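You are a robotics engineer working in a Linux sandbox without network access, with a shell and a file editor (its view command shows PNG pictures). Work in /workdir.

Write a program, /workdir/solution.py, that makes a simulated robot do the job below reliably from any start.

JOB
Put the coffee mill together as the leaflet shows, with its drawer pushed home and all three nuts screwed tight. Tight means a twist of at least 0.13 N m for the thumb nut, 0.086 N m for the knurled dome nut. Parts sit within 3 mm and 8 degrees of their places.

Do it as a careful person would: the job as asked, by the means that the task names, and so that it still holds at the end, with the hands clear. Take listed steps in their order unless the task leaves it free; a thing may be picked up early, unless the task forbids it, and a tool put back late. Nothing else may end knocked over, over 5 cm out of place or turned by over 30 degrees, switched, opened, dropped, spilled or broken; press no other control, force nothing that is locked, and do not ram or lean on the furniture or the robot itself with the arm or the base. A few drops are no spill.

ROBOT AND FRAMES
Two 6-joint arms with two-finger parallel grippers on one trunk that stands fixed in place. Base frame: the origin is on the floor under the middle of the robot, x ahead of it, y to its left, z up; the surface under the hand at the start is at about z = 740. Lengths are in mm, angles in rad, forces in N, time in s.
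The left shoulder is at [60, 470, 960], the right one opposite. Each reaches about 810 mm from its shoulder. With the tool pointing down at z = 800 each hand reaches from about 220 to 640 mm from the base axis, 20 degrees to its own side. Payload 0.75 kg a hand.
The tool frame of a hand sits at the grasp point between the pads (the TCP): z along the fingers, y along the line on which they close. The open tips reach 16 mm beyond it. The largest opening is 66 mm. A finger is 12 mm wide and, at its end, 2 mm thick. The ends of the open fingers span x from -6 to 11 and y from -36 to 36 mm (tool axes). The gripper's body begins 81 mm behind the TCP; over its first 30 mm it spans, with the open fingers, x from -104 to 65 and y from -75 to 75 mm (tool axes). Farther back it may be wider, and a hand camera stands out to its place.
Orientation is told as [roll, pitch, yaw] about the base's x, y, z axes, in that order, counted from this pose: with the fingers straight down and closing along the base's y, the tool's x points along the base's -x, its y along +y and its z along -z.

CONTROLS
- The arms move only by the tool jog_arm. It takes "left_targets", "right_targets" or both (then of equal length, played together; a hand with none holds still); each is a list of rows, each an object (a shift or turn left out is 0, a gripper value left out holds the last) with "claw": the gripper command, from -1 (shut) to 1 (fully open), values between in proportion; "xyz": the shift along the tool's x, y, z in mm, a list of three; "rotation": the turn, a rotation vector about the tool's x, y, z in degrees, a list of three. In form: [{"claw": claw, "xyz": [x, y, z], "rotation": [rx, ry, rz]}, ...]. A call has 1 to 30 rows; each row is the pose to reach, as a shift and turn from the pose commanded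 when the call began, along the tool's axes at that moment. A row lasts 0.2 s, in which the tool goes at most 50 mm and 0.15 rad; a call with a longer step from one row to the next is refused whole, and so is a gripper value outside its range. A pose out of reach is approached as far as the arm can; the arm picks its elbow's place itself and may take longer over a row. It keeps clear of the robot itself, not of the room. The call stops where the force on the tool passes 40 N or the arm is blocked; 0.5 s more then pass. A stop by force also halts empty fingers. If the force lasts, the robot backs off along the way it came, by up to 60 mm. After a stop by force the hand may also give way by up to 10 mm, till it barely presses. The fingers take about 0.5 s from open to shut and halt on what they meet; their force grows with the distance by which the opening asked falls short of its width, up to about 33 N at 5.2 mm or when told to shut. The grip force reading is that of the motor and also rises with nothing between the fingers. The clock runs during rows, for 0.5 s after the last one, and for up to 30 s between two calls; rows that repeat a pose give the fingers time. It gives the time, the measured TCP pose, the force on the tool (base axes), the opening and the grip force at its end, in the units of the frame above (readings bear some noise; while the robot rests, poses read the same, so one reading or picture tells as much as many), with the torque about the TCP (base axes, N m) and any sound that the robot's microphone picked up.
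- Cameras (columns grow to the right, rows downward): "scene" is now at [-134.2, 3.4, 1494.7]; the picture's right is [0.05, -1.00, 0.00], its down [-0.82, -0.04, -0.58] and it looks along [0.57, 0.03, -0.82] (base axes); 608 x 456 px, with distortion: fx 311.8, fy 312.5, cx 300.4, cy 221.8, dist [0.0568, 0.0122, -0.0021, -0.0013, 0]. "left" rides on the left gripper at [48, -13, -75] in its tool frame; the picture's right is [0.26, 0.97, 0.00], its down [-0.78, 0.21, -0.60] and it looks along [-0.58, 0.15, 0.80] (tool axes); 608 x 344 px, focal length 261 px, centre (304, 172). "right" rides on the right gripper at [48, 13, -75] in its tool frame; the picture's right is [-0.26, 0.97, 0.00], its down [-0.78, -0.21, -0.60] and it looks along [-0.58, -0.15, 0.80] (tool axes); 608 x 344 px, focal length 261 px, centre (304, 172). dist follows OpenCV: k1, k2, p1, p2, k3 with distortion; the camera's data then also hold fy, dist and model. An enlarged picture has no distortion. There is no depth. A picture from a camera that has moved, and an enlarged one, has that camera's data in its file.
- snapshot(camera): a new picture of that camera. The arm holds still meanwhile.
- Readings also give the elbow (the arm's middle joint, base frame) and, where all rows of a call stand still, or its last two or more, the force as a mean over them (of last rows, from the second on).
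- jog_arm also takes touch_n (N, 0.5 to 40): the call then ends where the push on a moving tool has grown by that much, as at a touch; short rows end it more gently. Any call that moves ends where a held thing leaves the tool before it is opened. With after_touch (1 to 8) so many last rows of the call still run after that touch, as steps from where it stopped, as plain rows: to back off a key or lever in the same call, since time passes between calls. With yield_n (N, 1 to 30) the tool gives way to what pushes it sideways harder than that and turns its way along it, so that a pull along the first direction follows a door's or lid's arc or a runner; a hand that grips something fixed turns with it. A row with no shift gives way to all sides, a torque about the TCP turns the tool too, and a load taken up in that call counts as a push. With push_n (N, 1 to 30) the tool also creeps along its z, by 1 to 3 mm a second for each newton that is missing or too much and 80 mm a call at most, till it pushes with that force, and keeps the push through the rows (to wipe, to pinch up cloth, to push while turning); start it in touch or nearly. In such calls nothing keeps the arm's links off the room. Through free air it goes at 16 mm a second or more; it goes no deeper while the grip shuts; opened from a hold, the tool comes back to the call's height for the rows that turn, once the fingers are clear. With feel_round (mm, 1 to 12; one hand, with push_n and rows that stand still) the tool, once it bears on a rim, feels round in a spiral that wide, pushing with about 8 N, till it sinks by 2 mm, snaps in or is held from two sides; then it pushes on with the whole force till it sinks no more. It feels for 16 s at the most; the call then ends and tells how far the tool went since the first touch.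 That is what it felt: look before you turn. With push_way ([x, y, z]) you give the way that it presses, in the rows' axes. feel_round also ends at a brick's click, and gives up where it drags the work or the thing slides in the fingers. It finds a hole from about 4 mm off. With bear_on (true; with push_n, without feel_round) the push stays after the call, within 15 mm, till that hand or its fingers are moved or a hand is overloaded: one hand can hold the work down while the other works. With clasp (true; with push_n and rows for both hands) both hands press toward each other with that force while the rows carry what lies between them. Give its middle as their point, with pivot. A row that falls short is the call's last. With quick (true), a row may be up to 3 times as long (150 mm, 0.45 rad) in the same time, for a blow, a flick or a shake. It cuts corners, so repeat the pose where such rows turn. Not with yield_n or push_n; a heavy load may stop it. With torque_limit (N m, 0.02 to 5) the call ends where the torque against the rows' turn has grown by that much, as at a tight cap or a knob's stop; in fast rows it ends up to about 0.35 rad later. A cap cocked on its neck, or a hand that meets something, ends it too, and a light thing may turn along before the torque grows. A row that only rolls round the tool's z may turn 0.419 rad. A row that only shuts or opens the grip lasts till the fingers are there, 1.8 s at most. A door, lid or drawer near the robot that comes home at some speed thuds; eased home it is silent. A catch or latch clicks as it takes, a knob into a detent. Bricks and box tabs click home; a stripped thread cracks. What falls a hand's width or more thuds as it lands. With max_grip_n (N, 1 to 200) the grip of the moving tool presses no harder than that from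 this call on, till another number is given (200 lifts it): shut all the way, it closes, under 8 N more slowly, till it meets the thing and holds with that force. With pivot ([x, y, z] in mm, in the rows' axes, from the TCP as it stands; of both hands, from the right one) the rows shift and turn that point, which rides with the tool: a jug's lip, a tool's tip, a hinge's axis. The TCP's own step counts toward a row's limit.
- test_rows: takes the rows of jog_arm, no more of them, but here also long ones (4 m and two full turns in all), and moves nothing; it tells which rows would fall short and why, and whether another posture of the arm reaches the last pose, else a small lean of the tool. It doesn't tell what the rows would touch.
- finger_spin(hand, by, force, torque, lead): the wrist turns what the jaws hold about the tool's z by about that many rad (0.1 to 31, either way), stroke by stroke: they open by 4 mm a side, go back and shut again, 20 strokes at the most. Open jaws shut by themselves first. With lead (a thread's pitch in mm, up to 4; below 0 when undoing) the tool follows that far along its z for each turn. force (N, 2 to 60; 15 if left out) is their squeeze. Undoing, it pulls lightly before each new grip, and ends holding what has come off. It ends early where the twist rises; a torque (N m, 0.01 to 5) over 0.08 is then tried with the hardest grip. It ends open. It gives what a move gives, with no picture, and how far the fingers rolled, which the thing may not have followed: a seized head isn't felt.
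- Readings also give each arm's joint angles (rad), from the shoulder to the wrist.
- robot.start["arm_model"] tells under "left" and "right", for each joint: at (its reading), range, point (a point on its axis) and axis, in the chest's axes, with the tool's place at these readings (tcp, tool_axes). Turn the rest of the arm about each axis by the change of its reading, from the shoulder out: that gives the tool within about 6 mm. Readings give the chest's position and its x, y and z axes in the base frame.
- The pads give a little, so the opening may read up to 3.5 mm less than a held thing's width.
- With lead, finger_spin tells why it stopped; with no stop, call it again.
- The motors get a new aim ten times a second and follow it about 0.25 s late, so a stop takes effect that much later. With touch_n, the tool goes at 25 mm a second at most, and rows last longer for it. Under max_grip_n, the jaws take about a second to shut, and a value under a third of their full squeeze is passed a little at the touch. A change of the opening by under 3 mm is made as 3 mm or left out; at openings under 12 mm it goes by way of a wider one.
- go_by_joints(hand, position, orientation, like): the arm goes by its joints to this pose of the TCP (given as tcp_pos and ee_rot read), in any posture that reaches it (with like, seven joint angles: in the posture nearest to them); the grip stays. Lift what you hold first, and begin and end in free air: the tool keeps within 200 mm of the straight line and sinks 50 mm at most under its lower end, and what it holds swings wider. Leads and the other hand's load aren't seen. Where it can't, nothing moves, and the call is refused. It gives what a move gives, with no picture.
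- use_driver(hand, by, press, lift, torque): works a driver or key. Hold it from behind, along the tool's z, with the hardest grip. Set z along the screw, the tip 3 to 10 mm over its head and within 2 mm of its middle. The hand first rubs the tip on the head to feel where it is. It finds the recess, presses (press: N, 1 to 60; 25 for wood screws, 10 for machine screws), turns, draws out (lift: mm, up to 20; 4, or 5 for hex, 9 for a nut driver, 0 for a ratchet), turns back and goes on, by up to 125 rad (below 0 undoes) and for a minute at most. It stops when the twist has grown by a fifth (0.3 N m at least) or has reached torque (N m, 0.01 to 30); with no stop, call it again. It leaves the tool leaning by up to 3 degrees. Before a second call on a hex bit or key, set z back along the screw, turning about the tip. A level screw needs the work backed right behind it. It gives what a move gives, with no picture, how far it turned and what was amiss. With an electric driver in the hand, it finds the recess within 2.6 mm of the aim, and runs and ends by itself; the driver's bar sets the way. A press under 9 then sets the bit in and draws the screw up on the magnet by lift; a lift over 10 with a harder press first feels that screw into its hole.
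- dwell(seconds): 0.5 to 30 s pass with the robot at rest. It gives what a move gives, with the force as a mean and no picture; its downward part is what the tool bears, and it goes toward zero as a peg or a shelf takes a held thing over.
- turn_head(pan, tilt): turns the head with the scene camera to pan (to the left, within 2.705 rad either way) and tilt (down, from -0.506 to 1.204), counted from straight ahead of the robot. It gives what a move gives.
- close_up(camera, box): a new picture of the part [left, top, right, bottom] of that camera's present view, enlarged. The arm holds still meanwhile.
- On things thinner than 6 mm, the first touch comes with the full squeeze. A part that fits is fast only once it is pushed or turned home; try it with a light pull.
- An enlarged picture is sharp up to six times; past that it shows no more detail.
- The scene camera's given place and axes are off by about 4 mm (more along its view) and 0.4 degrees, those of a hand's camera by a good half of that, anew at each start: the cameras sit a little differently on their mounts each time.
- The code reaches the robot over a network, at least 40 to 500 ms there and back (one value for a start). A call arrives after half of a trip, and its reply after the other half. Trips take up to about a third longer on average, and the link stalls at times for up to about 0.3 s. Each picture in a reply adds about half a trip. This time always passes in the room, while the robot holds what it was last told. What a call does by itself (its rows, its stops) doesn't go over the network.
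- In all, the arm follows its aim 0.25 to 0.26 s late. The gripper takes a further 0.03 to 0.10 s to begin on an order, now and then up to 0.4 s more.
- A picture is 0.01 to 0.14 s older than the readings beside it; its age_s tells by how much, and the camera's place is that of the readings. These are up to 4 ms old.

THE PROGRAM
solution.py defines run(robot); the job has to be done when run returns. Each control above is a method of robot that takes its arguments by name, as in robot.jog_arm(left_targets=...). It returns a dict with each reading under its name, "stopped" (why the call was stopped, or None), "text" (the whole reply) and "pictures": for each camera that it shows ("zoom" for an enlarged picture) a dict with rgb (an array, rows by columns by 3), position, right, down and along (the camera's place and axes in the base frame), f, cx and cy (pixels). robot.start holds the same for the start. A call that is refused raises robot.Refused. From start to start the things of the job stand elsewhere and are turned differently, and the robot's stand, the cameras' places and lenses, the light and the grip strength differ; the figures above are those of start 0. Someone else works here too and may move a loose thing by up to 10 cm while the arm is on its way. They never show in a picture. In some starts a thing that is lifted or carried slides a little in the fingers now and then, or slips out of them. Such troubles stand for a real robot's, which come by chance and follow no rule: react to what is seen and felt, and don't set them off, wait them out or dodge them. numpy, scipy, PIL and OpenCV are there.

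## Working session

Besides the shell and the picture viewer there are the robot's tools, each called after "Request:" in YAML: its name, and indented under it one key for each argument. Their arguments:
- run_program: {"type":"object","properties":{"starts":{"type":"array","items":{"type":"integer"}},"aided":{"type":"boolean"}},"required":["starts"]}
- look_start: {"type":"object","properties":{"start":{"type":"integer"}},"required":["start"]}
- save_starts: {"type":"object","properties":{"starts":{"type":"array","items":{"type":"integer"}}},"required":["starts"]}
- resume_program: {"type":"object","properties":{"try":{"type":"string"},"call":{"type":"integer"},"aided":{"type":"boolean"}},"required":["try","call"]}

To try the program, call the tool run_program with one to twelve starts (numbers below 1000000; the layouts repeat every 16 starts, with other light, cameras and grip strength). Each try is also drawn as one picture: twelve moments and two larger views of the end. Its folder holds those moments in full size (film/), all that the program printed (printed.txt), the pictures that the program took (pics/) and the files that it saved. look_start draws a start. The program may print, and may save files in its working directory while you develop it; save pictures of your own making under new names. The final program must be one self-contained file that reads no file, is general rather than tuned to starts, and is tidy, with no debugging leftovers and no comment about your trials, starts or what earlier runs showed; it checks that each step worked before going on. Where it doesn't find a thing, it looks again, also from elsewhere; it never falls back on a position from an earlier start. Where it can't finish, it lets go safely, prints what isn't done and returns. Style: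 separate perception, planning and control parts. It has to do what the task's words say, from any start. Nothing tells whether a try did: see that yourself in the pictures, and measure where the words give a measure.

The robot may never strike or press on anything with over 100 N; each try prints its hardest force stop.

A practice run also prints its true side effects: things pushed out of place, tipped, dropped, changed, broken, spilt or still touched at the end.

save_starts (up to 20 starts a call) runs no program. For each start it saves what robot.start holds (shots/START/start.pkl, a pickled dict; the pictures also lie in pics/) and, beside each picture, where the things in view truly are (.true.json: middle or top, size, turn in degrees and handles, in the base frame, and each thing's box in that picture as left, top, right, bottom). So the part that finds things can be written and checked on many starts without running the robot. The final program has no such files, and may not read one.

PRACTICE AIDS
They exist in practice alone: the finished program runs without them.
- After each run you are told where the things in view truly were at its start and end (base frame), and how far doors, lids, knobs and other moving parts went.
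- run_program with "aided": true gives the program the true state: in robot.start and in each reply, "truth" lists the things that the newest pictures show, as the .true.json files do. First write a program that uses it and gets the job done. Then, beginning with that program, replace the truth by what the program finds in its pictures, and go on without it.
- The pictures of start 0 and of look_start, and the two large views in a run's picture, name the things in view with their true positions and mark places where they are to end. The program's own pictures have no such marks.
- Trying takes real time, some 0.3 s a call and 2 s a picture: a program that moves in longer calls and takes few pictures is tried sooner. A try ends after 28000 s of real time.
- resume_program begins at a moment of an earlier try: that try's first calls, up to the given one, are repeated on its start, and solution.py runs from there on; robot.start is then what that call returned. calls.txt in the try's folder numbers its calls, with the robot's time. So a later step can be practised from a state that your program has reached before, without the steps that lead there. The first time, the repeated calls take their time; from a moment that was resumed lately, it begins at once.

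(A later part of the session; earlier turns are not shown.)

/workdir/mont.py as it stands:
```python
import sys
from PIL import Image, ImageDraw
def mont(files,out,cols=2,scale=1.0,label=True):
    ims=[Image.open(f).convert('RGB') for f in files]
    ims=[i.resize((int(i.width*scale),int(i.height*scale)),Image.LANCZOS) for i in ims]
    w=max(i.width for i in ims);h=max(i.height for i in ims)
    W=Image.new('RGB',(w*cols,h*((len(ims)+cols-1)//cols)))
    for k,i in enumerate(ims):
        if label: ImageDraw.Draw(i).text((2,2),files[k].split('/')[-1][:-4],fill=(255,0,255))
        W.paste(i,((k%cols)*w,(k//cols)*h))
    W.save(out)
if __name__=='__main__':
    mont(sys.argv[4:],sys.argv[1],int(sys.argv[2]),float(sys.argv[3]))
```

```bash
cd /workdir && cat src/a_geometry.py src/b_shapes.py
```

```text
import cv2
import numpy as np
from scipy.spatial.transform import Rotation

# =============================================================================
# Geometry. Lengths are in mm; a pose is a 4 x 4 matrix.
# =============================================================================

X, Y, Z = np.eye(3)
TOOL_DOWN = np.diag([-1.0, 1.0, -1.0, 1.0])


def unit(v):
    v = np.asarray(v, float)
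    return v / np.maximum(np.linalg.norm(v, axis=-1, keepdims=True), 1e-12)


def length(v):
    return float(np.linalg.norm(v))


def pose_of(axes, origin):
    pose = np.eye(4)
    pose[:3, :3], pose[:3, 3] = axes, origin
    return pose


def shift(x, y=None, z=None):
    return pose_of(np.eye(3), x if y is None else (x, y, z))


def spin(rotvec, about=(0.0, 0.0, 0.0)):
    """A turn by a rotation vector (rad) about a point."""
    axes = Rotation.from_rotvec(rotvec).as_matrix()
    return pose_of(axes, np.asarray(about) - axes @ about)


def turn(axis, degrees, about=(0.0, 0.0, 0.0)):
    return spin(unit(axis) * np.radians(degrees), about)


def inverse(pose):
    return pose_of(pose[:3, :3].T, -pose[:3, :3].T @ pose[:3, 3])


def apply(pose, points):
    return np.asarray(points, float) @ pose[:3, :3].T + pose[:3, 3]


def rotvec_of(pose):
    return Rotation.from_matrix(pose[:3, :3]).as_rotvec()


def gap(start, end):
    """Shift and rotation vector, in base axes, that lead from one pose to another."""
    return np.r_[end[:3, 3] - start[:3, 3], rotvec_of(end @ inverse(start))]


def moved(pose, step):
    """The pose after a step as gap() gives it."""
    return shift(step[:3]) @ spin(step[3:], pose[:3, 3]) @ pose


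def between(start, end, share):
    return moved(start, gap(start, end) * share)


def degrees_between(a, b):
    return float(np.degrees(np.arccos(np.clip(unit(a) @ unit(b), -1.0, 1.0))))


def wrap(degrees, period=360.0):
    return (degrees + period / 2) % period - period / 2


def heading(v):
    return float(np.degrees(np.arctan2(v[1], v[0])))


def yaw_of(pose):
    return float(np.degrees(np.arctan2(pose[1, 0] - pose[0, 1], pose[0, 0] + pose[1, 1])))


def tilt_of(pose):
    return degrees_between(pose[:3, 2], Z)


def upright(x, y, z, yaw=0.0):
    return shift(x, y, z) @ turn(Z, yaw)


def cross_matrix(v):
    return np.array([[0.0, -v[2], v[1]], [v[2], 0.0, -v[0]], [-v[1], v[0], 0.0]])


class Mesh:
    """A body made of flat four-sided faces, joined from lofts."""

    CREASE = np.cos(np.radians(33.0))

    def __init__(self, *lofts):
        corners, faces, edges, sides = [], [], [], []
        first_corner = first_face = 0
        for rings in lofts:
            count, n = rings.shape[:2]
            ring, k = np.meshgrid(np.arange(count - 1), np.arange(n), indexing="ij")
            low, low_next = ring * n + k, ring * n + (k + 1) % n
            faces.append(np.stack([low, low_next, low_next + n, low + n], -1).reshape(-1, 4) + first_corner)
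            along = np.stack([low, low + n], -1), np.stack([ring * n + (k - 1) % n, low], -1)
            around = np.stack([low, low_next], -1), np.stack([(ring - 1) % (count - 1) * n + k, low], -1)
            for ends, neighbours in (along, around):
                edges.append(ends.reshape(-1, 2) + first_corner)
                sides.append(neighbours.reshape(-1, 2) + first_face)
            corners.append(rings.reshape(-1, 3))
            first_corner += count * n
            first_face += (count - 1) * n
        self.corners = np.concatenate(corners)
        self.faces = self.corners[np.concatenate(faces)]
        self.normals = unit(np.cross(self.faces[:, 2] - self.faces[:, 0], self.faces[:, 3] - self.faces[:, 1]))
        self.offsets = np.einsum("ij,ij->i", self.normals, self.faces.mean(1))
        self.edges, self.sides = np.concatenate(edges), np.concatenate(sides)
        self.real = np.linalg.norm(np.diff(self.corners[self.edges], axis=1)[:, 0], axis=1) > 0.05
        self.crease = np.einsum("ij,ij->i", *self.normals[self.sides.T]) < self.CREASE
        self.middle = (self.corners.min(0) + self.corners.max(0)) / 2
        self.radius = float(np.linalg.norm(self.corners - self.middle, axis=1).max())

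    def outline(self, eye):
        """The numbers of the edges that show as lines from a point, if nothing is in front."""
        one, other = (self.normals @ eye > self.offsets)[self.sides.T]
        return np.flatnonzero(self.real & ((one != other) | (self.crease & one)))

    def hides(self, eye, points, slack=0.4):
        """Which of the points lie behind this body, seen from a point."""
        hidden = np.zeros(len(points), bool)
        rays = points - eye
        reach = np.linalg.norm(rays, axis=1)
        rays = rays / reach[:, None]
        centre = self.middle - eye
        near = np.flatnonzero(centre @ centre - (rays @ centre) ** 2 < self.radius ** 2)
        front = self.normals @ eye > self.offsets
        if len(near) == 0 or not front.any():
            return hidden
        faces = self.faces[front] - eye
        walls = np.cross(faces, np.roll(faces, -1, 1)).astype(np.float32)
        close = rays[near].astype(np.float32)
        inside = close @ walls[:, 0].T <= 0
        for k in (1, 2, 3):
            inside &= close @ walls[:, k].T <= 0
        ray, face = np.nonzero(inside)
        normals = self.normals[front][face]
        facing = np.minimum(np.einsum("ij,ij->i", normals, rays[near[ray]]), -1e-9)
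        depth = (self.offsets[front][face] - normals @ eye) / facing
        hidden[near[ray[(depth > 0) & (depth < reach[near[ray]] - slack)]]] = True
        return hidden


def circle(radius, z, n=24, phase=0.0):
    angles = np.radians(phase) + np.arange(n) * 2 * np.pi / n
    return np.stack([radius * np.cos(angles), radius * np.sin(angles), np.full(n, z)], 1)


def polygon(across, sides, z, angles, phase=0.0):
    """Points at these angles on a regular polygon that has a flat facing the angle phase."""
    off = np.radians(wrap(np.asarray(angles, float) - phase, 360.0 / sides))
    radius = across / 2 / np.cos(off)
    angles = np.radians(angles)
    return np.stack([radius * np.cos(angles), radius * np.sin(angles), np.full(len(angles), z)], 1)


def rectangle(xs, ys, z):
    return np.array([[xs[0], ys[0], z], [xs[1], ys[0], z], [xs[1], ys[1], z], [xs[0], ys[1], z]], float)


def capped(*rings):
    """A loft through rings, listed upwards on the outside, and closed at both ends."""
    ends = [ring.mean(0) + (ring - ring.mean(0)) * 1e-4 for ring in (rings[0], rings[-1])]
    return np.array([ends[0], *rings, ends[1]])


def looped(*rings):
    """A loft through rings, up the outside and down the inside."""
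    return np.array([*rings, rings[0]])


def block(xs, ys, zs):
    return capped(rectangle(xs, ys, zs[0]), rectangle(xs, ys, zs[1]))


def lathe(profile, n=24, hollow=False):
    rings = [circle(radius, z, n) for radius, z in profile]
    return looped(*rings) if hollow else capped(*rings)

# =============================================================================
# Perception: the shapes of the parts, each standing on z = 0 as it does in the mill.
# =============================================================================

TABLE_Z = 740.0
BOARD_Z = 750.0
HERE = np.eye(4)
HEX_CORNERS = np.arange(30.0, 360.0, 60.0)
ROUND = np.arange(0.0, 360.0, 15.0)

LID_Z = 86.0
POCKET_Z = 74.0
STUD_XY = 52.0
STUD_TOP = 102.7


def box_mesh():
    """The drawer's opening faces -y."""
    angles = [30, 45, 90, 135, 150, 210, 225, 270, 315, 330]
    lid = capped(polygon(140, 4, POCKET_Z + 0.6, angles), polygon(140, 4, LID_Z - 0.1, angles),
                 polygon(45.9, 6, LID_Z, angles), polygon(45.9, 6, POCKET_Z + 0.7, angles))
    walls = [block((-60, -29.2), (-60, 60), (9.5, 42.5)), block((29.2, 60), (-60, 60), (9.5, 42.5)),
             block((-29.2, 29.2), (30, 60), (9.5, 42.5)), block((-60, 60), (-60, 60), (42.5, POCKET_Z - 2))]
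    stud = lathe([(2.8, LID_Z), (2.8, STUD_TOP - 1), (1.8, STUD_TOP)], 16)
    floor = POCKET_Z + 0.7
    washer = lathe([(16.1, floor), (16.1, floor + 0.1), (6.9, floor + 0.1), (6.9, floor)], hollow=True)
    bore = lathe([(4.6, floor), (4.6, floor + 0.1), (4.4, floor + 0.1), (4.4, floor)], hollow=True)
    return Mesh(lid, block((-70, 70), (-70, 70), (0, 9.2)), *walls, washer, bore,
                block((-25, 25), (-60.3, -60), (54.2, 66)),
                *(stud + [side * STUD_XY, side * STUD_XY, 0] for side in (1, -1)))


def drawer_mesh():
    """The knob points to -y."""
    outside, inside = ((-28, 28), (-31.6, 57)), ((-24.2, 24.2), (-32.1, 53.2))
    tray = capped(rectangle(*outside, 0), rectangle(*outside, 30.5), rectangle(*inside, 30.5), rectangle(*inside, 3.9))
    knob = lathe([(5, 0), (5, 4.9), (7.9, 4.9), (7.9, 16.1), (5, 19)], 20)
    return Mesh(tray, block((-29, 29), (-38, -31.6), (0.8, 38.2)), apply(shift(0, -38, 19.9) @ turn(X, 90), knob))


def ring_mesh():
    return Mesh(looped(polygon(44, 6, 0, ROUND), polygon(44, 6, 24, ROUND), circle(16, 24), circle(16, 0)))


def spindle_mesh():
    return Mesh(lathe([(3, 0), (4, 1), (4, 10), (12.6, 10), (12.6, 19.5), (7.8, 36), (5, 36), (5, 85)]),
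                capped(polygon(7.2, 6, 85, HEX_CORNERS), polygon(7.2, 6, 96.7, HEX_CORNERS)),
                lathe([(2.4, 96.7), (2.4, 106.7), (1.6, 107.5)], 16))


def hopper_mesh():
    """The ears lie along x, the bridge along y."""
    lofts = [lathe([(33.1, 0), (33.1, 11.9), (31.1, 11.9), (42, 41.8), (38.9, 41.8), (28, 11.9), (28, 0)], 32, True),
             lathe([(11.05, 40.8), (11.05, 51.9), (7.5, 51.9), (5.65, 49.6), (5.65, 40.8)], hollow=True)]
    ear = lathe([(11.05, 0), (11.05, 3.6), (4.7, 3.6), (3.9, 2.8), (3.9, 0)], 20, True) + X * STUD_XY * 2 ** 0.5
    for side in (HERE, turn(Z, 180)):
        for loft in (ear, block((32, 64.5), (-8, 8), (0, 3.1)), block((-5.9, 5.9), (9.5, 41.7), (42.4, 50.2))):
            lofts.append(apply(side, loft))
    return Mesh(*lofts)


def crank_mesh():
    """The hub is on the z axis, the knob towards x."""
    hub = looped(circle(10, 0), circle(10, 12), polygon(7.8, 6, 12, ROUND), polygon(7.8, 6, 0, ROUND))
    knob = lathe([(7.5, 4.5), (11.2, 11), (12.1, 30.1), (8, 36)]) + X * 80
    return Mesh(hub, block((8.4, 85.5), (-5.45, 5.45), (0, 4.5)), knob)


def thumb_nut_mesh():
    return Mesh(lathe([(9.9, 0), (9.9, 16), (4.2, 16), (3.3, 15.1), (3.3, 0)], hollow=True))


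def dome_nut_mesh():
    return Mesh(lathe([(11, 0), (11, 13.6), (9.6, 18), (5.7, 21)]))


def finger_lofts(opening, root):
    """Both fingers in the tool frame, from their tips back to z = root."""
    def section(z):
        back = (16.0 - z) / 50
        inner = opening / 2 + 0.2 + 4.76 * back
        return rectangle((-1.33 - 17.7 * back, 8.67 + 9.8 * back), (inner, inner + 1.4 + 16.4 * back), z)

    finger = capped(section(root), section(16.0))
    return [finger, (finger * [1, -1, 1])[:, ::-1]]


def finger_lines(opening):
    """The fingers' ends with the notches in their faces: lines that are fixed to the hand."""
    def section(z):
        back, inner = (-1.82 - z) / 50, opening / 2 + 0.2 + 4.76 * (16.0 - z) / 50
        return rectangle((2.41 - 17.7 * back, 2.41 + 10.0 * back), (inner - 0.01, inner), z)

    notch = capped(section(-42.0), section(-1.83))
    return Mesh(*finger_lofts(opening, -42.0), notch, (notch * [1, -1, 1])[:, ::-1])


def finger_screen(opening):
    """A little more than all that the fingers hide from the hand's camera."""
    inner = opening / 2
    finger = capped(rectangle((-32, 36), (inner + 4.0, inner + 40), -72),
                    rectangle((-28, 36), (inner + 4.0, inner + 36), -54),
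                    rectangle((-21.5, 21), (inner + 4.4, inner + 26), -38),
                    rectangle((-1.8, 9.2), (inner - 0.2, inner + 2.2), 16.5))
    return Mesh(finger, (finger * [1, -1, 1])[:, ::-1])


BOX, DRAWER, RING, SPINDLE = box_mesh(), drawer_mesh(), ring_mesh(), spindle_mesh()
HOPPER, CRANK, THUMB_NUT, DOME_NUT = hopper_mesh(), crank_mesh(), thumb_nut_mesh(), dome_nut_mesh()
CUP = Mesh(lathe([(16, 0), (16, 14), (12.7, 14), (12.7, 0)], hollow=True))
```

```bash
cd /workdir && cat src/c_fit.py src/e_kin.py dev/base.py dev/viz.py
```

```text
# =============================================================================
# Perception: fitting the shapes to the edges in pictures.
# =============================================================================


class View:
    """A picture without distortion, with its camera's pose."""

    def __init__(self, picture):
        self.rgb = np.asarray(picture["rgb"])
        self.size = np.array(self.rgb.shape[1::-1])
        self.focal = float(picture["f"])
        self.centre = np.array([picture["cx"], picture["cy"]], float) - 0.5
        axes = np.stack([picture["right"], picture["down"], picture["along"]], 1)
        self.pose = pose_of(Rotation.from_matrix(axes).as_matrix(), picture["position"])
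        self.screens = []
        self._slopes = {}

    @property
    def eye(self):
        return self.pose[:3, 3]

    def project(self, points):
        local = apply(inverse(self.pose), points)
        return self.centre + self.focal * local[..., :2] / np.maximum(local[..., 2:], 1.0)

    def rays(self, pixels):
        flat = (np.asarray(pixels, float) - self.centre) / self.focal
        return unit(np.concatenate([flat, np.ones_like(flat[..., :1])], -1) @ self.pose[:3, :3].T)

    def on_level(self, pixels, z):
        rays = self.rays(pixels)
        return self.eye + rays * (z - self.eye[2]) / rays[..., 2:]

    def holds(self, pixels, border=2):
        return np.all((pixels >= border) & (pixels <= self.size - 1 - border), axis=-1)

    def slopes(self, blur):
        """The relative change of each colour per pixel, to the right and downwards."""
        if blur not in self._slopes:
            light = cv2.GaussianBlur(np.log(self.rgb.astype(np.float32) + 25.0), (0, 0), blur)
            self._slopes[blur] = [cv2.Scharr(light, -1, *way) * (blur / 13.0) for way in ((1, 0), (0, 1))]
        return self._slopes[blur]

    def hidden(self, points, bodies):
        hidden = np.zeros(len(points), bool)
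        for mesh, pose in bodies:
            back, rest = inverse(pose), np.flatnonzero(~hidden)
            hidden[rest] = mesh.hides(apply(back, self.eye), apply(back, points[rest]))
        return hidden


class Outline:
    """Evenly spaced points on the lines that some bodies show in a view."""

    def __init__(self, view, bodies, screens=(), spacing=5.0, most=700):
        ends, owners, numbers = [], [], []
        for k, (mesh, pose) in enumerate(bodies):
            edges = mesh.outline(apply(inverse(pose), view.eye))
            ends.append(apply(pose, mesh.corners[mesh.edges[edges]]))
            owners.append(np.full(len(edges), k))
            numbers.append(edges)
        ends, owners, numbers = np.concatenate(ends), np.concatenate(owners), np.concatenate(numbers)
        ahead = ((ends - view.eye) @ view.pose[:3, 2]).min(1) > 5.0
        spans = np.linalg.norm(np.diff(view.project(ends), axis=1)[:, 0], axis=1)
        total = np.r_[0.0, np.cumsum(np.minimum(spans, 2000.0) * ahead)]
        marks = np.arange(spacing / 2, total[-1], max(spacing, total[-1] / (4 * most)))
        edge = np.searchsorted(total, marks, side="right") - 1
        share = (marks - total[edge]) / (total[edge + 1] - total[edge])
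        ways = ends[edge, 1] - ends[edge, 0]
        points = ends[edge, 0] + ways * share[:, None]
        keep = np.flatnonzero(view.holds(view.project(points), 3))
        keep = keep[::1 + len(keep) // (2 * most)]
        keep = keep[~view.hidden(points[keep], [*view.screens, *screens, *bodies])]
        self.view, self.points = view, points[keep]
        self.owners, self.edges, self.shares = owners[edge[keep]], numbers[edge[keep]], share[keep]
        self.pixels = view.project(self.points)
        along = unit(view.project(self.points + unit(ways[keep]) * 0.1) - self.pixels)
        self.normals = along[:, ::-1] * [1.0, -1.0]

    def __len__(self):
        return len(self.points)

    def contrast(self, reach, blur):
        """How strong an edge along the line is at each pixel's step across it."""
        steps = np.arange(-reach, reach + 1)
        spots = (self.pixels[:, None] + self.normals[:, None] * steps[:, None]).astype(np.float32)
        side = (self.normals[:, None, ::-1] * [1.5, -1.5]).astype(np.float32)
        dx, dy = (sum(cv2.remap(slope, spots + k * side, None, cv2.INTER_LINEAR) for k in (-1, 0, 1)) / 3
                  for slope in self.view.slopes(blur))
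        nx, ny = self.normals.T[:, :, None, None]
        return np.linalg.norm(dx * nx + dy * ny, axis=2), np.linalg.norm(dy * nx - dx * ny, axis=2)

    def edges_near(self, reach, blur=1.0, count=4):
        """For each point the offsets and weights of the strongest edges within reach."""
        across, along = self.contrast(reach + 1, blur)
        before, here, after = across[:, :-2], across[:, 1:-1], across[:, 2:]
        clear = np.maximum(here - 1.5 * along[:, 1:-1] - EDGE_FLOOR, 0.0) * ((here > before) & (here >= after))
        fine = 0.5 * (before - after) / np.minimum(before - 2 * here + after, -1e-9)
        best = np.argsort(-clear, axis=1)[:, :count]
        clear = np.take_along_axis(clear, best, 1)
        return best - reach + np.clip(np.take_along_axis(fine, best, 1), -0.5, 0.5), clear / (clear + EDGE_HALF)

    def leverage(self, origin):
        """How far each point moves across its line, in pixels, per step of the bodies."""
        axes = self.view.pose[:3, :3]
        local = (self.points - self.view.eye) @ axes
        depth = local[:, 2:]
        slant = -(self.normals * local[:, :2]).sum(1, keepdims=True) / depth
        push = (self.view.focal / depth * np.hstack([self.normals, slant])) @ axes.T
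        return np.hstack([push, np.cross(self.points - origin, push)])


EDGE_FLOOR = 0.012
EDGE_HALF = 0.06


def doubt(mm, degrees, lever=(0.0, 0.0, 0.0)):
    """The covariance of a pose that may shift, and turn about a point at lever from its origin."""
    spread = np.diag(np.r_[np.ones(3) * mm, np.radians(np.ones(3) * degrees)])
    spread[:3, 3:] = cross_matrix(np.asarray(lever, float)) @ spread[3:, 3:]
    return spread @ spread.T


class Fit:
    """A pose, with the share of its outline that lies on edges and what doubt is left."""

    def __init__(self, pose, score=0.0, count=0, covariance=None):
        self.pose, self.score, self.count, self.covariance = pose, score, count, covariance


def fit_pose(views, shape, start, covariance, prior=None, screens=(), reaches=(12, 8, 5, 3, 3)):
    """Moves a shape, a list of meshes with their poses in it, onto the edges in the views."""
    prior = start if prior is None else prior
    stiffness = np.linalg.inv(covariance)
    pose, score, count, normal = start, 0.0, 0, stiffness
    for reach in reaches:
        bodies = [(mesh, pose @ place) for mesh, place in shape]
        outlines = [line for line in (Outline(view, bodies, screens) for view in views) if len(line)]
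        count = sum(map(len, outlines))
        if count < 12:
            return Fit(pose, 0.0, count, covariance)
        found = [line.edges_near(reach, 1.0 if reach < 10 else 1.6) for line in outlines]
        offsets, strengths = (np.concatenate(part) for part in zip(*found))
        leverage = np.concatenate([line.leverage(pose[:3, 3]) for line in outlines])
        step, strain = np.zeros(6), gap(prior, pose)
        for width in np.geomspace(reach / 1.5, max(0.6, reach / 6), 6):
            misses = offsets - (leverage @ step)[:, None]
            weights = strengths * np.exp(-0.5 * (misses / width) ** 2)
            weights = weights / (weights.sum(1, keepdims=True) + 0.15)
            weights = weights * (0.25 / (width ** 2 + 0.3))
            normal = leverage.T @ (leverage * weights.sum(1, keepdims=True)) + stiffness
            step = np.linalg.solve(normal, leverage.T @ (weights * offsets).sum(1) - stiffness @ strain)
        misses = offsets - (leverage @ step)[:, None]
        score = float((strengths * np.exp(-0.5 * (misses / 1.0) ** 2)).max(1).mean())
        pose = moved(pose, step)
    return Fit(pose, score, count, np.linalg.inv(normal))


class EdgeMap:
    """A view's edges, sorted by direction and widened, to slide outlines over."""

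    DIRECTIONS = 12

    def __init__(self, view, shrink=2):
        self.view, self.shrink = view, shrink
        dx, dy = view.slopes(1.0 if shrink < 3 else 1.6)
        xx, yy, xy = (cv2.GaussianBlur((a * b).sum(2), (0, 0), 1.0) for a, b in ((dx, dx), (dy, dy), (dx, dy)))
        strength = np.maximum(np.hypot(xx - yy, 2 * xy) ** 0.5 - 1.5 * EDGE_FLOOR, 0.0)
        strength, angle = strength / (strength + EDGE_HALF), 0.5 * np.arctan2(2 * xy, xx - yy)
        self.layers = []
        for k in range(self.DIRECTIONS):
            layer = strength * np.cos(angle - np.pi * k / self.DIRECTIONS) ** 12
            layer = cv2.GaussianBlur(cv2.dilate(layer, np.ones((3, 3), np.uint8)), (0, 0), 0.6 * shrink)
            self.layers.append(layer[::shrink, ::shrink])
        self.layers = np.array(self.layers, np.float32)

    def slide(self, outline, reach):
        """The outline's mean match for every shift within reach pixels, and those shifts."""
        n = int(np.ceil(reach / self.shrink))
        height, width = self.layers.shape[1:]
        angles = np.arctan2(outline.normals[:, 1], outline.normals[:, 0])
        layers = np.round(angles * self.DIRECTIONS / np.pi).astype(int) % self.DIRECTIONS
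        total = np.zeros((2 * n + 1, 2 * n + 1), np.float32)
        for layer, (x, y) in zip(layers, np.round(outline.pixels / self.shrink).astype(int)):
            left, top, right, bottom = max(x - n, 0), max(y - n, 0), min(x + n + 1, width), min(y + n + 1, height)
            total[top - y + n:bottom - y + n, left - x + n:right - x + n] += self.layers[layer, top:bottom, left:right]
        return total / max(len(outline), 1), np.arange(-n, n + 1) * self.shrink

    def best_shifts(self, outline, reach, count=1):
        total, shifts = self.slide(outline, reach)
        rows, columns = np.nonzero(total >= cv2.dilate(total, np.ones((5, 5), np.uint8)))
        order = np.argsort(-total[rows, columns])[:count]
        return [(float(total[rows[k], columns[k]]), np.array([shifts[columns[k]], shifts[rows[k]]])) for k in order]

# =============================================================================
# Planning: what the arms reach.
# =============================================================================


class Kinematics:
    """One arm: waist, shoulder, elbow and a wrist whose three axes meet."""

    def __init__(self, model, chest):
        used = [0, 1, 3, 4, 5, 6]
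        self.axes, self.points = unit(np.array(model["axis"])[used]), np.array(model["point"])[used] + chest
        self.at, self.range = np.array(model["at"])[used], np.array(model["range"])[used]
        self.shoulder, elbow, wrist = self.points[[1, 2, 4]]
        self.upper, self.fore = length(elbow - self.shoulder), length(wrist - elbow)
        self.hand = length(np.array(model["tcp"]) + chest - wrist)
        self.side = float(np.sign(self.axes[0, 2]))
        rise = unit(elbow - self.shoulder)
        self.crook = float(np.arctan2(rise @ (turn(Z, np.degrees(self.side * self.at[0]))[:3, 0]), rise[2]) - self.at[1])

    def frames(self, q):
        """The elbow's place, the wrist's place and the tool's axes."""
        plane = spin(Z * self.side * q[0])
        elbow = self.shoulder + (plane @ spin(Y * (q[1] + self.crook)))[:3, 2] * self.upper
        forearm = plane @ spin(Y * (q[1] + q[2]))
        tool = forearm @ spin(Z * self.side * q[3]) @ spin(Y * q[4]) @ spin(Z * self.side * q[5])
        return elbow, elbow + forearm[:3, 2] * self.fore, tool[:3, :3]

    def forward(self, q):
        _, wrist, axes = self.frames(q)
        return pose_of(axes, wrist + axes[:, 2] * self.hand)

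    def jacobian(self, q):
        """The tool's step, as gap() gives it, per rad of each joint."""
        here = self.forward(q)
        return np.array([gap(here, self.forward(q + step)) for step in np.eye(6) * 1e-4]).T / 1e-4

    def stretch(self, pose):
        """How far the wrist is from the shoulder with the tool at this pose."""
        return length(pose[:3, 3] - pose[:3, 2] * self.hand - self.shoulder)

    def solve(self, pose):
        """The joint angles for a pose, with the elbow up and the wrist bent down."""
        reach = pose[:3, 3] - pose[:3, 2] * self.hand - self.shoulder
        span = min(length(reach), self.upper + self.fore - 1e-3)
        waist = np.arctan2(reach[1], reach[0])
        bend = np.arccos((span ** 2 - self.upper ** 2 - self.fore ** 2) / (2 * self.upper * self.fore))
        lean = (np.arctan2(length(reach[:2]), reach[2])
                - np.arctan2(self.fore * np.sin(bend), self.upper + self.fore * np.cos(bend)))
        rest = (spin(Z * waist) @ spin(Y * (lean + bend)))[:3, :3].T @ pose[:3, :3]
        roll, twist = np.arctan2(rest[1, 2], rest[0, 2]), np.arctan2(rest[2, 1], -rest[2, 0])
        return np.array([self.side * waist, lean - self.crook, bend + self.crook,
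                         self.side * roll, np.arccos(np.clip(rest[2, 2], -1, 1)), self.side * twist])
import numpy as np, os, time, pickle, json
from scipy.spatial.transform import Rotation as Rot
np.set_printoptions(precision=2,suppress=True,linewidth=200)
R0=np.diag([-1.,1,-1])
def rot_of(e): return Rot.from_euler('xyz',e).as_matrix()@R0
def rpy_of(R): return Rot.from_matrix(R@R0).as_euler('xyz')
def rv(v): return Rot.from_rotvec(v).as_matrix()
def logr(R): return Rot.from_matrix(R).as_rotvec()
def Rz(a): return rv([0,0,np.radians(a)])
def Ry(a): return rv([0,np.radians(a),0])
def Rx(a): return rv([np.radians(a),0,0])
def proj(pic,P):
    d=np.asarray(P,float)-pic['position']; z=d@pic['along']
    x=d@pic['right']/z; y=d@pic['down']/z
    if 'dist' in pic:
        k1,k2,p1,p2,k3=pic['dist']; r=x*x+y*y; g=1+k1*r+k2*r*r+k3*r**3
        x,y=x*g+2*p1*x*y+p2*(r+2*x*x), y*g+p1*(r+2*y*y)+2*p2*x*y
    return np.stack([pic['cx']+pic['f']*x,pic['cy']+pic.get('fy',pic['f'])*y],-1)
CAM={'left':np.array([48,-13,-75.]),'right':np.array([48,13,-75.])}
ALONG={'left':np.array([-.58,.15,.8]),'right':np.array([-.58,-.15,.8])}
class Bot:
    def __init__(s,robot):
        s.r=robot; s.last=robot.start; s.log=[]; s.n=0; s.truth=robot.start.get('truth')
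    def call(s,name,**k):
        r=getattr(s.r,name)(**k); s.n+=1
        if 'left_tcp_pos' in r: s.last=r
        if r.get('truth'): s.truth=r['truth']
        s.log.append((name,k,r,{a:b for a,b in s.last.items() if a not in('pictures','text','truth')}))
        return r
    def save(s,f='log.pkl'): pickle.dump((s.r.start,s.log),open(f,'wb'))
    def pose(s,h): return np.array(s.last[h+'_tcp_pos']),rot_of(s.last[h+'_ee_rot'])
    def thing(s,n,i=0): return [t for t in s.truth if t['name']==n][i]
    def go(s,h,p,R): return s.call('go_by_joints',hand=h,position=[float(a) for a in p],orientation=[float(a) for a in rpy_of(R)])
    def jog(s,h,dp=(0,0,0),dr=(0,0,0),step=30,claw=None,hold=0,n=None,**k):
        p,R=s.pose(h); d=R.T@np.array(dp,float); w=R.T@np.array(dr,float)
        if n is None: n=max(1,int(np.ceil(max(np.linalg.norm(d)/step,np.linalg.norm(w)/0.12))))
        rows=[{'xyz':list(map(float,d*(i+1)/n)),'rotation':list(map(float,np.degrees(w*(i+1)/n)))} for i in range(n)]
        rows+= [dict(rows[-1]) for _ in range(hold)]
        if claw is not None:
            for r in rows: r['claw']=claw
        return s.call('jog_arm',**{h+'_targets':rows},**k)
    def to(s,h,p,R,**k):
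        p0,R1=s.pose(h); return s.jog(h,np.array(p)-p0,logr(R@R1.T),**k)
    def snap(s,c): return s.call('snapshot',camera=c)['pictures'][c]
    def zoom(s,c,box): return s.call('close_up',camera=c,box=[int(round(b)) for b in box])['pictures']['zoom']
def view_pose(h,target,R,dist):
    return np.array(target,float)-R@(CAM[h]+dist*ALONG[h])
import json, glob, pickle, sys, time
from PIL import Image
exec(open('/workdir/src/a_geometry.py').read()); exec(open('/workdir/src/c_fit.py').read())
np.set_printoptions(precision=2,suppress=True,linewidth=200)
def load(path):
    path=path[:-4] if path.endswith('.png') else path
    d=json.load(open(path+'.json')); d['rgb']=np.array(Image.open(path+'.png').convert('RGB')); return View(d)
def draw(view,bodies,screens=(),scale=2,gamma=0.7,spacing=3,img=None,col=(0,255,0)):
    if img is None:
        img=(255*(view.rgb/255.)**gamma).astype(np.uint8); img=cv2.resize(img,None,fx=scale,fy=scale,interpolation=cv2.INTER_CUBIC)
    if bodies:
        o=Outline(view,bodies,screens,spacing=spacing,most=3000)
        for p in o.pixels: 
            x,y=np.round((p+.5)*scale-.5).astype(int); img[y:y+(2 if scale>1.6 else 1),x:x+(2 if scale>1.6 else 1)]=col
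    return img
def sheet(imgs,out,cols=2):
    h=max(i.shape[0] for i in imgs); w=max(i.shape[1] for i in imgs)
    W=np.zeros((h*((len(imgs)+cols-1)//cols),w*cols,3),np.uint8)
    for k,i in enumerate(imgs): W[(k//cols)*h:(k//cols)*h+i.shape[0],(k%cols)*w:(k%cols)*w+i.shape[1]]=i
    Image.fromarray(W).save(out)
I4=np.eye(4)
def coarse(view,mesh,T,reach=80,cov=None,rolls=(-3,0,3),scales=(1,)):
    em=EdgeMap(view,2); c=apply(T,mesh.middle); cands=[]
    for r in rolls:
      for s in scales:
        T1=shift((c-view.eye)*(s-1))@turn(c-view.eye,r,c)@T
        o=Outline(view,[(mesh,T1)],spacing=6,most=250)
        for sc,d in em.best_shifts(o,reach,2):
            p=view.project(c); a,b=view.rays(p),view.rays(p+d)
            cands.append((sc,spin(np.cross(a,b),view.eye)@T1))
    cands.sort(key=lambda a:-a[0])
    if cov is None: cov=doubt(8,4,view.eye-T[:3,3])+doubt(2,1)
    fs=[fit_pose([view],[(mesh,I4)],t,cov,prior=T) for _,t in cands[:3]]
    return max(fs,key=lambda f:f.score)
def fit_params(build,P,free,views,poses,covs=None,reaches=(8,6,4,3,3,2),priors=None,sig=3.0,verbose=True):
    """joint fit of shape parameters and one pose per view"""
    P=dict(P); poses=list(poses); P0=dict(P); priors=priors or list(poses); n=len(free)
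    for reach in reaches:
        m=build(P); D=[]
        for k in free:
            Q=dict(P); Q[k]+=0.01; D.append((build(Q).corners-m.corners)/0.01)
        D=np.array(D); rows=[]; offs=[]; strs=[]
        N=n+6*len(views); K=np.zeros((N,N)); st=np.zeros(N)
        K[:n,:n]=np.eye(n)/sig**2; st[:n]=[P[k]-P0[k] for k in free]
        for i,(v,T) in enumerate(zip(views,poses)):
            o=Outline(v,[(m,T)],spacing=2.5,most=2000); of,s=o.edges_near(reach); L=o.leverage(T[:3,3])
            e=m.edges[o.edges]; dp=D[:,e[:,0]]*(1-o.shares)[None,:,None]+D[:,e[:,1]]*o.shares[None,:,None]
            J=np.zeros((len(o),N)); J[:,:n]=np.einsum('kni,ni->nk',dp@T[:3,:3].T,L[:,:3]); J[:,n+6*i:n+6*i+6]=L
            rows.append(J);offs.append(of);strs.append(s)
            K[n+6*i:n+6*i+6,n+6*i:n+6*i+6]=np.linalg.inv(covs[i] if covs else doubt(10,5)); st[n+6*i:n+6*i+6]=gap(priors[i],T)
        J=np.concatenate(rows);of=np.concatenate(offs);s=np.concatenate(strs); x=np.zeros(N)
        for w in np.geomspace(reach/1.5,max(.6,reach/6),8):
            mi=of-(J@x)[:,None]; W=s*np.exp(-.5*(mi/w)**2); W=W/(W.sum(1,keepdims=True)+.15)*(0.25/(w*w+.3))
            H=J.T@(J*W.sum(1,keepdims=True))+K; x=np.linalg.solve(H,J.T@(W*of).sum(1)-K@st)
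        for j,k in enumerate(free): P[k]+=x[j]
        poses=[moved(T,x[n+6*i:n+6*i+6]) for i,T in enumerate(poses)]
    C=np.linalg.inv(H)
    if verbose: print(' '.join(f'{k}={P[k]:.2f}({C[j,j]**.5:.2f})' for j,k in enumerate(free)), '| score %.2f'%(s*np.exp(-.5*mi**2)).max(1).mean())
    return P,poses
exec(open('/workdir/src/e_kin.py').read())
def read_pose(r,h): return pose_of(Rotation.from_euler('xyz',r[h+'_ee_rot']).as_matrix(),r[h+'_tcp_pos'])@TOOL_DOWN
def row_pose(row): return shift(row.get('xyz',[0,0,0]))@spin(np.radians(row.get('rotation',[0,0,0])))
def fit_groups(build,P,free,views,args,group,poses,covs,priors,reaches=(4,4,3,3,2,2),sig=3.0,keep=None):
    P=dict(P); poses=list(poses); P0=dict(P); n=len(free); N=n+6*len(poses)
    for reach in reaches:
        rows=[]; offs=[]; strs=[]; K=np.zeros((N,N)); st=np.zeros(N); cache={}
        K[:n,:n]=np.eye(n)/sig**2; st[:n]=[P[k]-P0[k] for k in free]
        for v,a,i in zip(views,args,group):
            T=poses[i]
            if a not in cache:
                m=build(P,a); cache[a]=m,np.array([(build({**P,k:P[k]+.01},a).corners-m.corners)/.01 for k in free])
            m,D=cache[a]
            o=Outline(v,[(m,T)],spacing=2.5,most=2000); of,s=o.edges_near(reach); L=o.leverage(T[:3,3])
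            e=m.edges[o.edges]; dp=D[:,e[:,0]]*(1-o.shares)[None,:,None]+D[:,e[:,1]]*o.shares[None,:,None]
            J=np.zeros((len(o),N)); J[:,:n]=np.einsum('kni,ni->nk',dp@T[:3,:3].T,L[:,:3]); J[:,n+6*i:n+6*i+6]=L
            kk=keep(apply(inverse(T),o.points)) if keep else slice(None)
            rows.append(J[kk]);offs.append(of[kk]);strs.append(s[kk])
            K[n+6*i:n+6*i+6,n+6*i:n+6*i+6]=np.linalg.inv(covs[i]); st[n+6*i:n+6*i+6]=gap(priors[i],T)
        J=np.concatenate(rows);of=np.concatenate(offs);s=np.concatenate(strs); x=np.zeros(N)
        for w in np.geomspace(reach/1.5,max(.6,reach/6),6):
            mi=of-(J@x)[:,None]; W=s*np.exp(-.5*(mi/w)**2); W=W/(W.sum(1,keepdims=True)+.15)*(0.25/(w*w+.3))
            H=J.T@(J*W.sum(1,keepdims=True))+K; x=np.linalg.solve(H,J.T@(W*of).sum(1)-K@st)
        for j,k in enumerate(free): P[k]+=x[j]
        poses=[moved(T,x[n+6*i:n+6*i+6]) for i,T in enumerate(poses)]
    C=np.linalg.inv(H)
    print(' '.join(f'{k}={P[k]:.2f}({C[j,j]**.5:.2f})' for j,k in enumerate(free)), '| score %.2f'%(s*np.exp(-.5*mi**2)).max(1).mean())
    return P,poses
exec(open('/workdir/src/b_shapes.py').read())
```

View /workdir/start0/pics/000_scene.png

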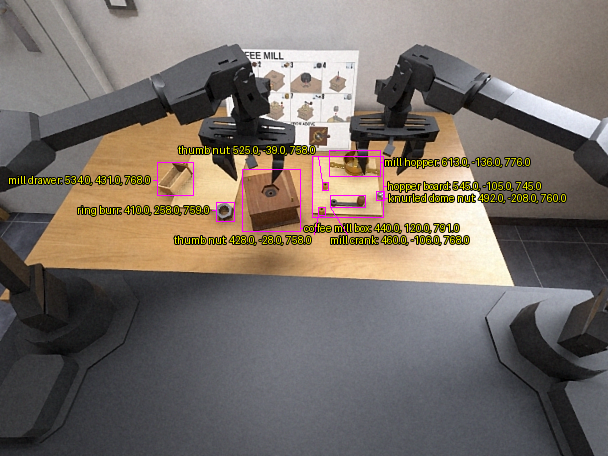

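```bash
cd /workdir && ls -la pics runs/003_start0 runs/003_start0/pics runs/005_start6/pics | head -120; cat solution.py
```

```text
pics:
total 8344
drwxr-xr-x 2 agent agent    4096 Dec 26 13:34 .
drwxr-xr-x 8 agent agent    4096 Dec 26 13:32 ..
-rw-r--r-- 1 agent agent  646741 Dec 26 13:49 a.png
-rw-r--r-- 1 agent agent   79359 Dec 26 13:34 b.png
-rw-r--r-- 1 agent agent 1964720 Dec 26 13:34 c.png
-rw-r--r-- 1 agent agent 3396862 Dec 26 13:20 m1.png
-rw-r--r-- 1 agent agent 2440906 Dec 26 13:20 m2.png

runs/003_start0:
total 924
drwxr-xr-x  4 agent agent   4096 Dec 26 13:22 .
drwxr-xr-x 10 agent agent   4096 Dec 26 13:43 ..
-rw-r--r--  1 agent agent    271 Jan  1  1970 calls.txt
drwxr-xr-x  2 agent agent   4096 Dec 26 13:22 film
-rw-r--r--  1 agent agent 913294 Jan  1  1970 film.png
drwxr-xr-x  2 agent agent   4096 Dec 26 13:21 pics
-rw-r--r--  1 agent agent   4602 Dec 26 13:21 printed.txt
-rw-r--r--  1 agent agent   1722 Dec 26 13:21 solution.py

runs/003_start0/pics:
total 6236
drwxr-xr-x 2 agent agent   4096 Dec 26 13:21 .
drwxr-xr-x 4 agent agent   4096 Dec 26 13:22 ..
-rw-r--r-- 1 agent agent    195 Jan  1  1970 000_left.json
-rw-r--r-- 1 agent agent 259056 Jan  1  1970 000_left.png
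-rw-r--r-- 1 agent agent    198 Jan  1  1970 000_right.json
-rw-r--r-- 1 agent agent 282944 Jan  1  1970 000_right.png
-rw-r--r-- 1 agent agent    273 Jan  1  1970 000_scene.json
-rw-r--r-- 1 agent agent 449824 Jan  1  1970 000_scene.png
-rw-r--r-- 1 agent agent    273 Jan  1  1970 003_scene.json
-rw-r--r-- 1 agent agent 448093 Jan  1  1970 003_scene.png
-rw-r--r-- 1 agent agent    195 Jan  1  1970 004_zoom.json
-rw-r--r-- 1 agent agent 472829 Jan  1  1970 004_zoom.png
-rw-r--r-- 1 agent agent    195 Jan  1  1970 005_zoom.json
-rw-r--r-- 1 agent agent 462577 Jan  1  1970 005_zoom.png
-rw-r--r-- 1 agent agent    196 Jan  1  1970 006_zoom.json
-rw-r--r-- 1 agent agent 443234 Jan  1  1970 006_zoom.png
-rw-r--r-- 1 agent agent    195 Jan  1  1970 007_zoom.json
-rw-r--r-- 1 agent agent 455905 Jan  1  1970 007_zoom.png
-rw-r--r-- 1 agent agent    195 Jan  1  1970 008_zoom.json
-rw-r--r-- 1 agent agent 448639 Jan  1  1970 008_zoom.png
-rw-r--r-- 1 agent agent    194 Jan  1  1970 009_zoom.json
-rw-r--r-- 1 agent agent 424839 Jan  1  1970 009_zoom.png
-rw-r--r-- 1 agent agent    196 Jan  1  1970 010_zoom.json
-rw-r--r-- 1 agent agent 423805 Jan  1  1970 010_zoom.png
-rw-r--r-- 1 agent agent    195 Jan  1  1970 011_zoom.json
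-rw-r--r-- 1 agent agent 422639 Jan  1  1970 011_zoom.png
-rw-r--r-- 1 agent agent    195 Jan  1  1970 012_zoom.json
-rw-r--r-- 1 agent agent 434910 Jan  1  1970 012_zoom.png
-rw-r--r-- 1 agent agent    195 Jan  1  1970 014_zoom.json
-rw-r--r-- 1 agent agent 430451 Jan  1  1970 014_zoom.png
-rw-r--r-- 1 agent agent    194 Jan  1  1970 015_zoom.json
-rw-r--r-- 1 agent agent 421311 Jan  1  1970 015_zoom.png

runs/005_start6/pics:
total 5860
drwxr-xr-x 2 agent agent   4096 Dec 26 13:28 .
drwxr-xr-x 4 agent agent   4096 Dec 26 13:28 ..
-rw-r--r-- 1 agent agent    195 Jan  1  1970 000_left.json
-rw-r--r-- 1 agent agent 285078 Jan  1  1970 000_left.png
-rw-r--r-- 1 agent agent    199 Jan  1  1970 000_right.json
-rw-r--r-- 1 agent agent 282637 Jan  1  1970 000_right.png
-rw-r--r-- 1 agent agent    277 Jan  1  1970 000_scene.json
-rw-r--r-- 1 agent agent 419751 Jan  1  1970 000_scene.png
-rw-r--r-- 1 agent agent    194 Jan  1  1970 004_left.json
-rw-r--r-- 1 agent agent 289883 Jan  1  1970 004_left.png
-rw-r--r-- 1 agent agent    193 Jan  1  1970 006_zoom.json
-rw-r--r-- 1 agent agent 279474 Jan  1  1970 006_zoom.png
-rw-r--r-- 1 agent agent    197 Jan  1  1970 012_zoom.json
-rw-r--r-- 1 agent agent 253479 Jan  1  1970 012_zoom.png
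-rw-r--r-- 1 agent agent    195 Jan  1  1970 019_zoom.json
-rw-r--r-- 1 agent agent 251316 Jan  1  1970 019_zoom.png
-rw-r--r-- 1 agent agent    193 Jan  1  1970 024_zoom.json
-rw-r--r-- 1 agent agent 250156 Jan  1  1970 024_zoom.png
-rw-r--r-- 1 agent agent    196 Jan  1  1970 029_zoom.json
-rw-r--r-- 1 agent agent 243501 Jan  1  1970 029_zoom.png
-rw-r--r-- 1 agent agent    193 Jan  1  1970 034_zoom.json
-rw-r--r-- 1 agent agent 228950 Jan  1  1970 034_zoom.png
-rw-r--r-- 1 agent agent    195 Jan  1  1970 041_zoom.json
-rw-r--r-- 1 agent agent 262618 Jan  1  1970 041_zoom.png
-rw-r--r-- 1 agent agent    197 Jan  1  1970 042_zoom.json
-rw-r--r-- 1 agent agent 233955 Jan  1  1970 042_zoom.png
-rw-r--r-- 1 agent agent    197 Jan  1  1970 047_zoom.json
-rw-r--r-- 1 agent agent 278046 Jan  1  1970 047_zoom.png
-rw-r--r-- 1 agent agent    198 Jan  1  1970 048_zoom.json
-rw-r--r-- 1 agent agent 222715 Jan  1  1970 048_zoom.png
-rw-r--r-- 1 agent agent    196 Jan  1  1970 055_zoom.json
-rw-r--r-- 1 agent agent 275316 Jan  1  1970 055_zoom.png
-rw-r--r-- 1 agent agent    193 Jan  1  1970 060_zoom.json
-rw-r--r-- 1 agent agent 276000 Jan  1  1970 060_zoom.png
-rw-r--r-- 1 agent agent    197 Jan  1  1970 067_zoom.json
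-rw-r--r-- 1 agent agent 259886 Jan  1  1970 067_zoom.png
-rw-r--r-- 1 agent agent    194 Jan  1  1970 072_zoom.json
-rw-r--r-- 1 agent agent 261577 Jan  1  1970 072_zoom.png
-rw-r--r-- 1 agent agent    198 Jan  1  1970 077_zoom.json
-rw-r--r-- 1 agent agent 251320 Jan  1  1970 077_zoom.png
-rw-r--r-- 1 agent agent    196 Jan  1  1970 082_zoom.json
-rw-r--r-- 1 agent agent 250401 Jan  1  1970 082_zoom.png
-rw-r--r-- 1 agent agent    196 Jan  1  1970 089_zoom.json
-rw-r--r-- 1 agent agent 249698 Jan  1  1970 089_zoom.png
-rw-r--r-- 1 agent agent    199 Jan  1  1970 095_zoom.json
-rw-r--r-- 1 agent agent 247203 Jan  1  1970 095_zoom.png
import sys; sys.path.insert(0,'/workdir/dev')
from base import *
exec(open('/workdir/dev/viz.py').read())
def run(robot):
    b=Bot(robot); H=('left','right'); t0=time.time()
    K={h:Kinematics(robot.start['arm_model'][h],np.array(robot.start['chest position'])) for h in H}
    out=[]
    def jog(dq,n=1,hold=0):
        a={}
        for h in H:
            q=K[h].solve(C[h]); rows=[]
            for i in range(n):
                T=K[h].forward(q+np.array(dq)*(i+1)/n/1000); D=inverse(C[h])@T
                rows.append({'xyz':D[:3,3].tolist(),'rotation':np.degrees(rotvec_of(D)).tolist()})
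            C[h]=T; a[h+'_targets']=rows+[rows[-1]]*hold
        r=b.call('jog_arm',**a)
        out.append([np.r_[K[h].solve(C[h])*1000,K[h].solve(read_pose(r,h))*1000,r[h+'_wrist_force'],r[h+'_ft_torque']] for h in H])
    C={'left':shift(330,130,900)@turn(Z,-50)@TOOL_DOWN,'right':shift(330,-130,960)@turn(Z,50)@TOOL_DOWN}
    for h in H: b.go(h,C[h][:3,3],C[h][:3,:3])
    s=np.array([2,-4,4,2,2,2])
    for k in range(12): jog(-s)
    for k in range(12): jog(s)
    for k in range(2): jog(0*s)
    for n in (1,4):
        for k in range(4): jog(s*8*(1 if k%2 else -1),n)
    print(time.time()-t0)
    np.save('out.npy',np.array(out))
```

```bash
cd /workdir && python3 mont.py pics/a.png 3 1 runs/003_start0/pics/00[4-9]_zoom.png runs/003_start0/pics/01[0-5]_zoom.png && python3 mont.py pics/b.png 3 1 runs/005_start6/pics/0[0-9][0-9]_zoom.png
```

```text
(no output)
```

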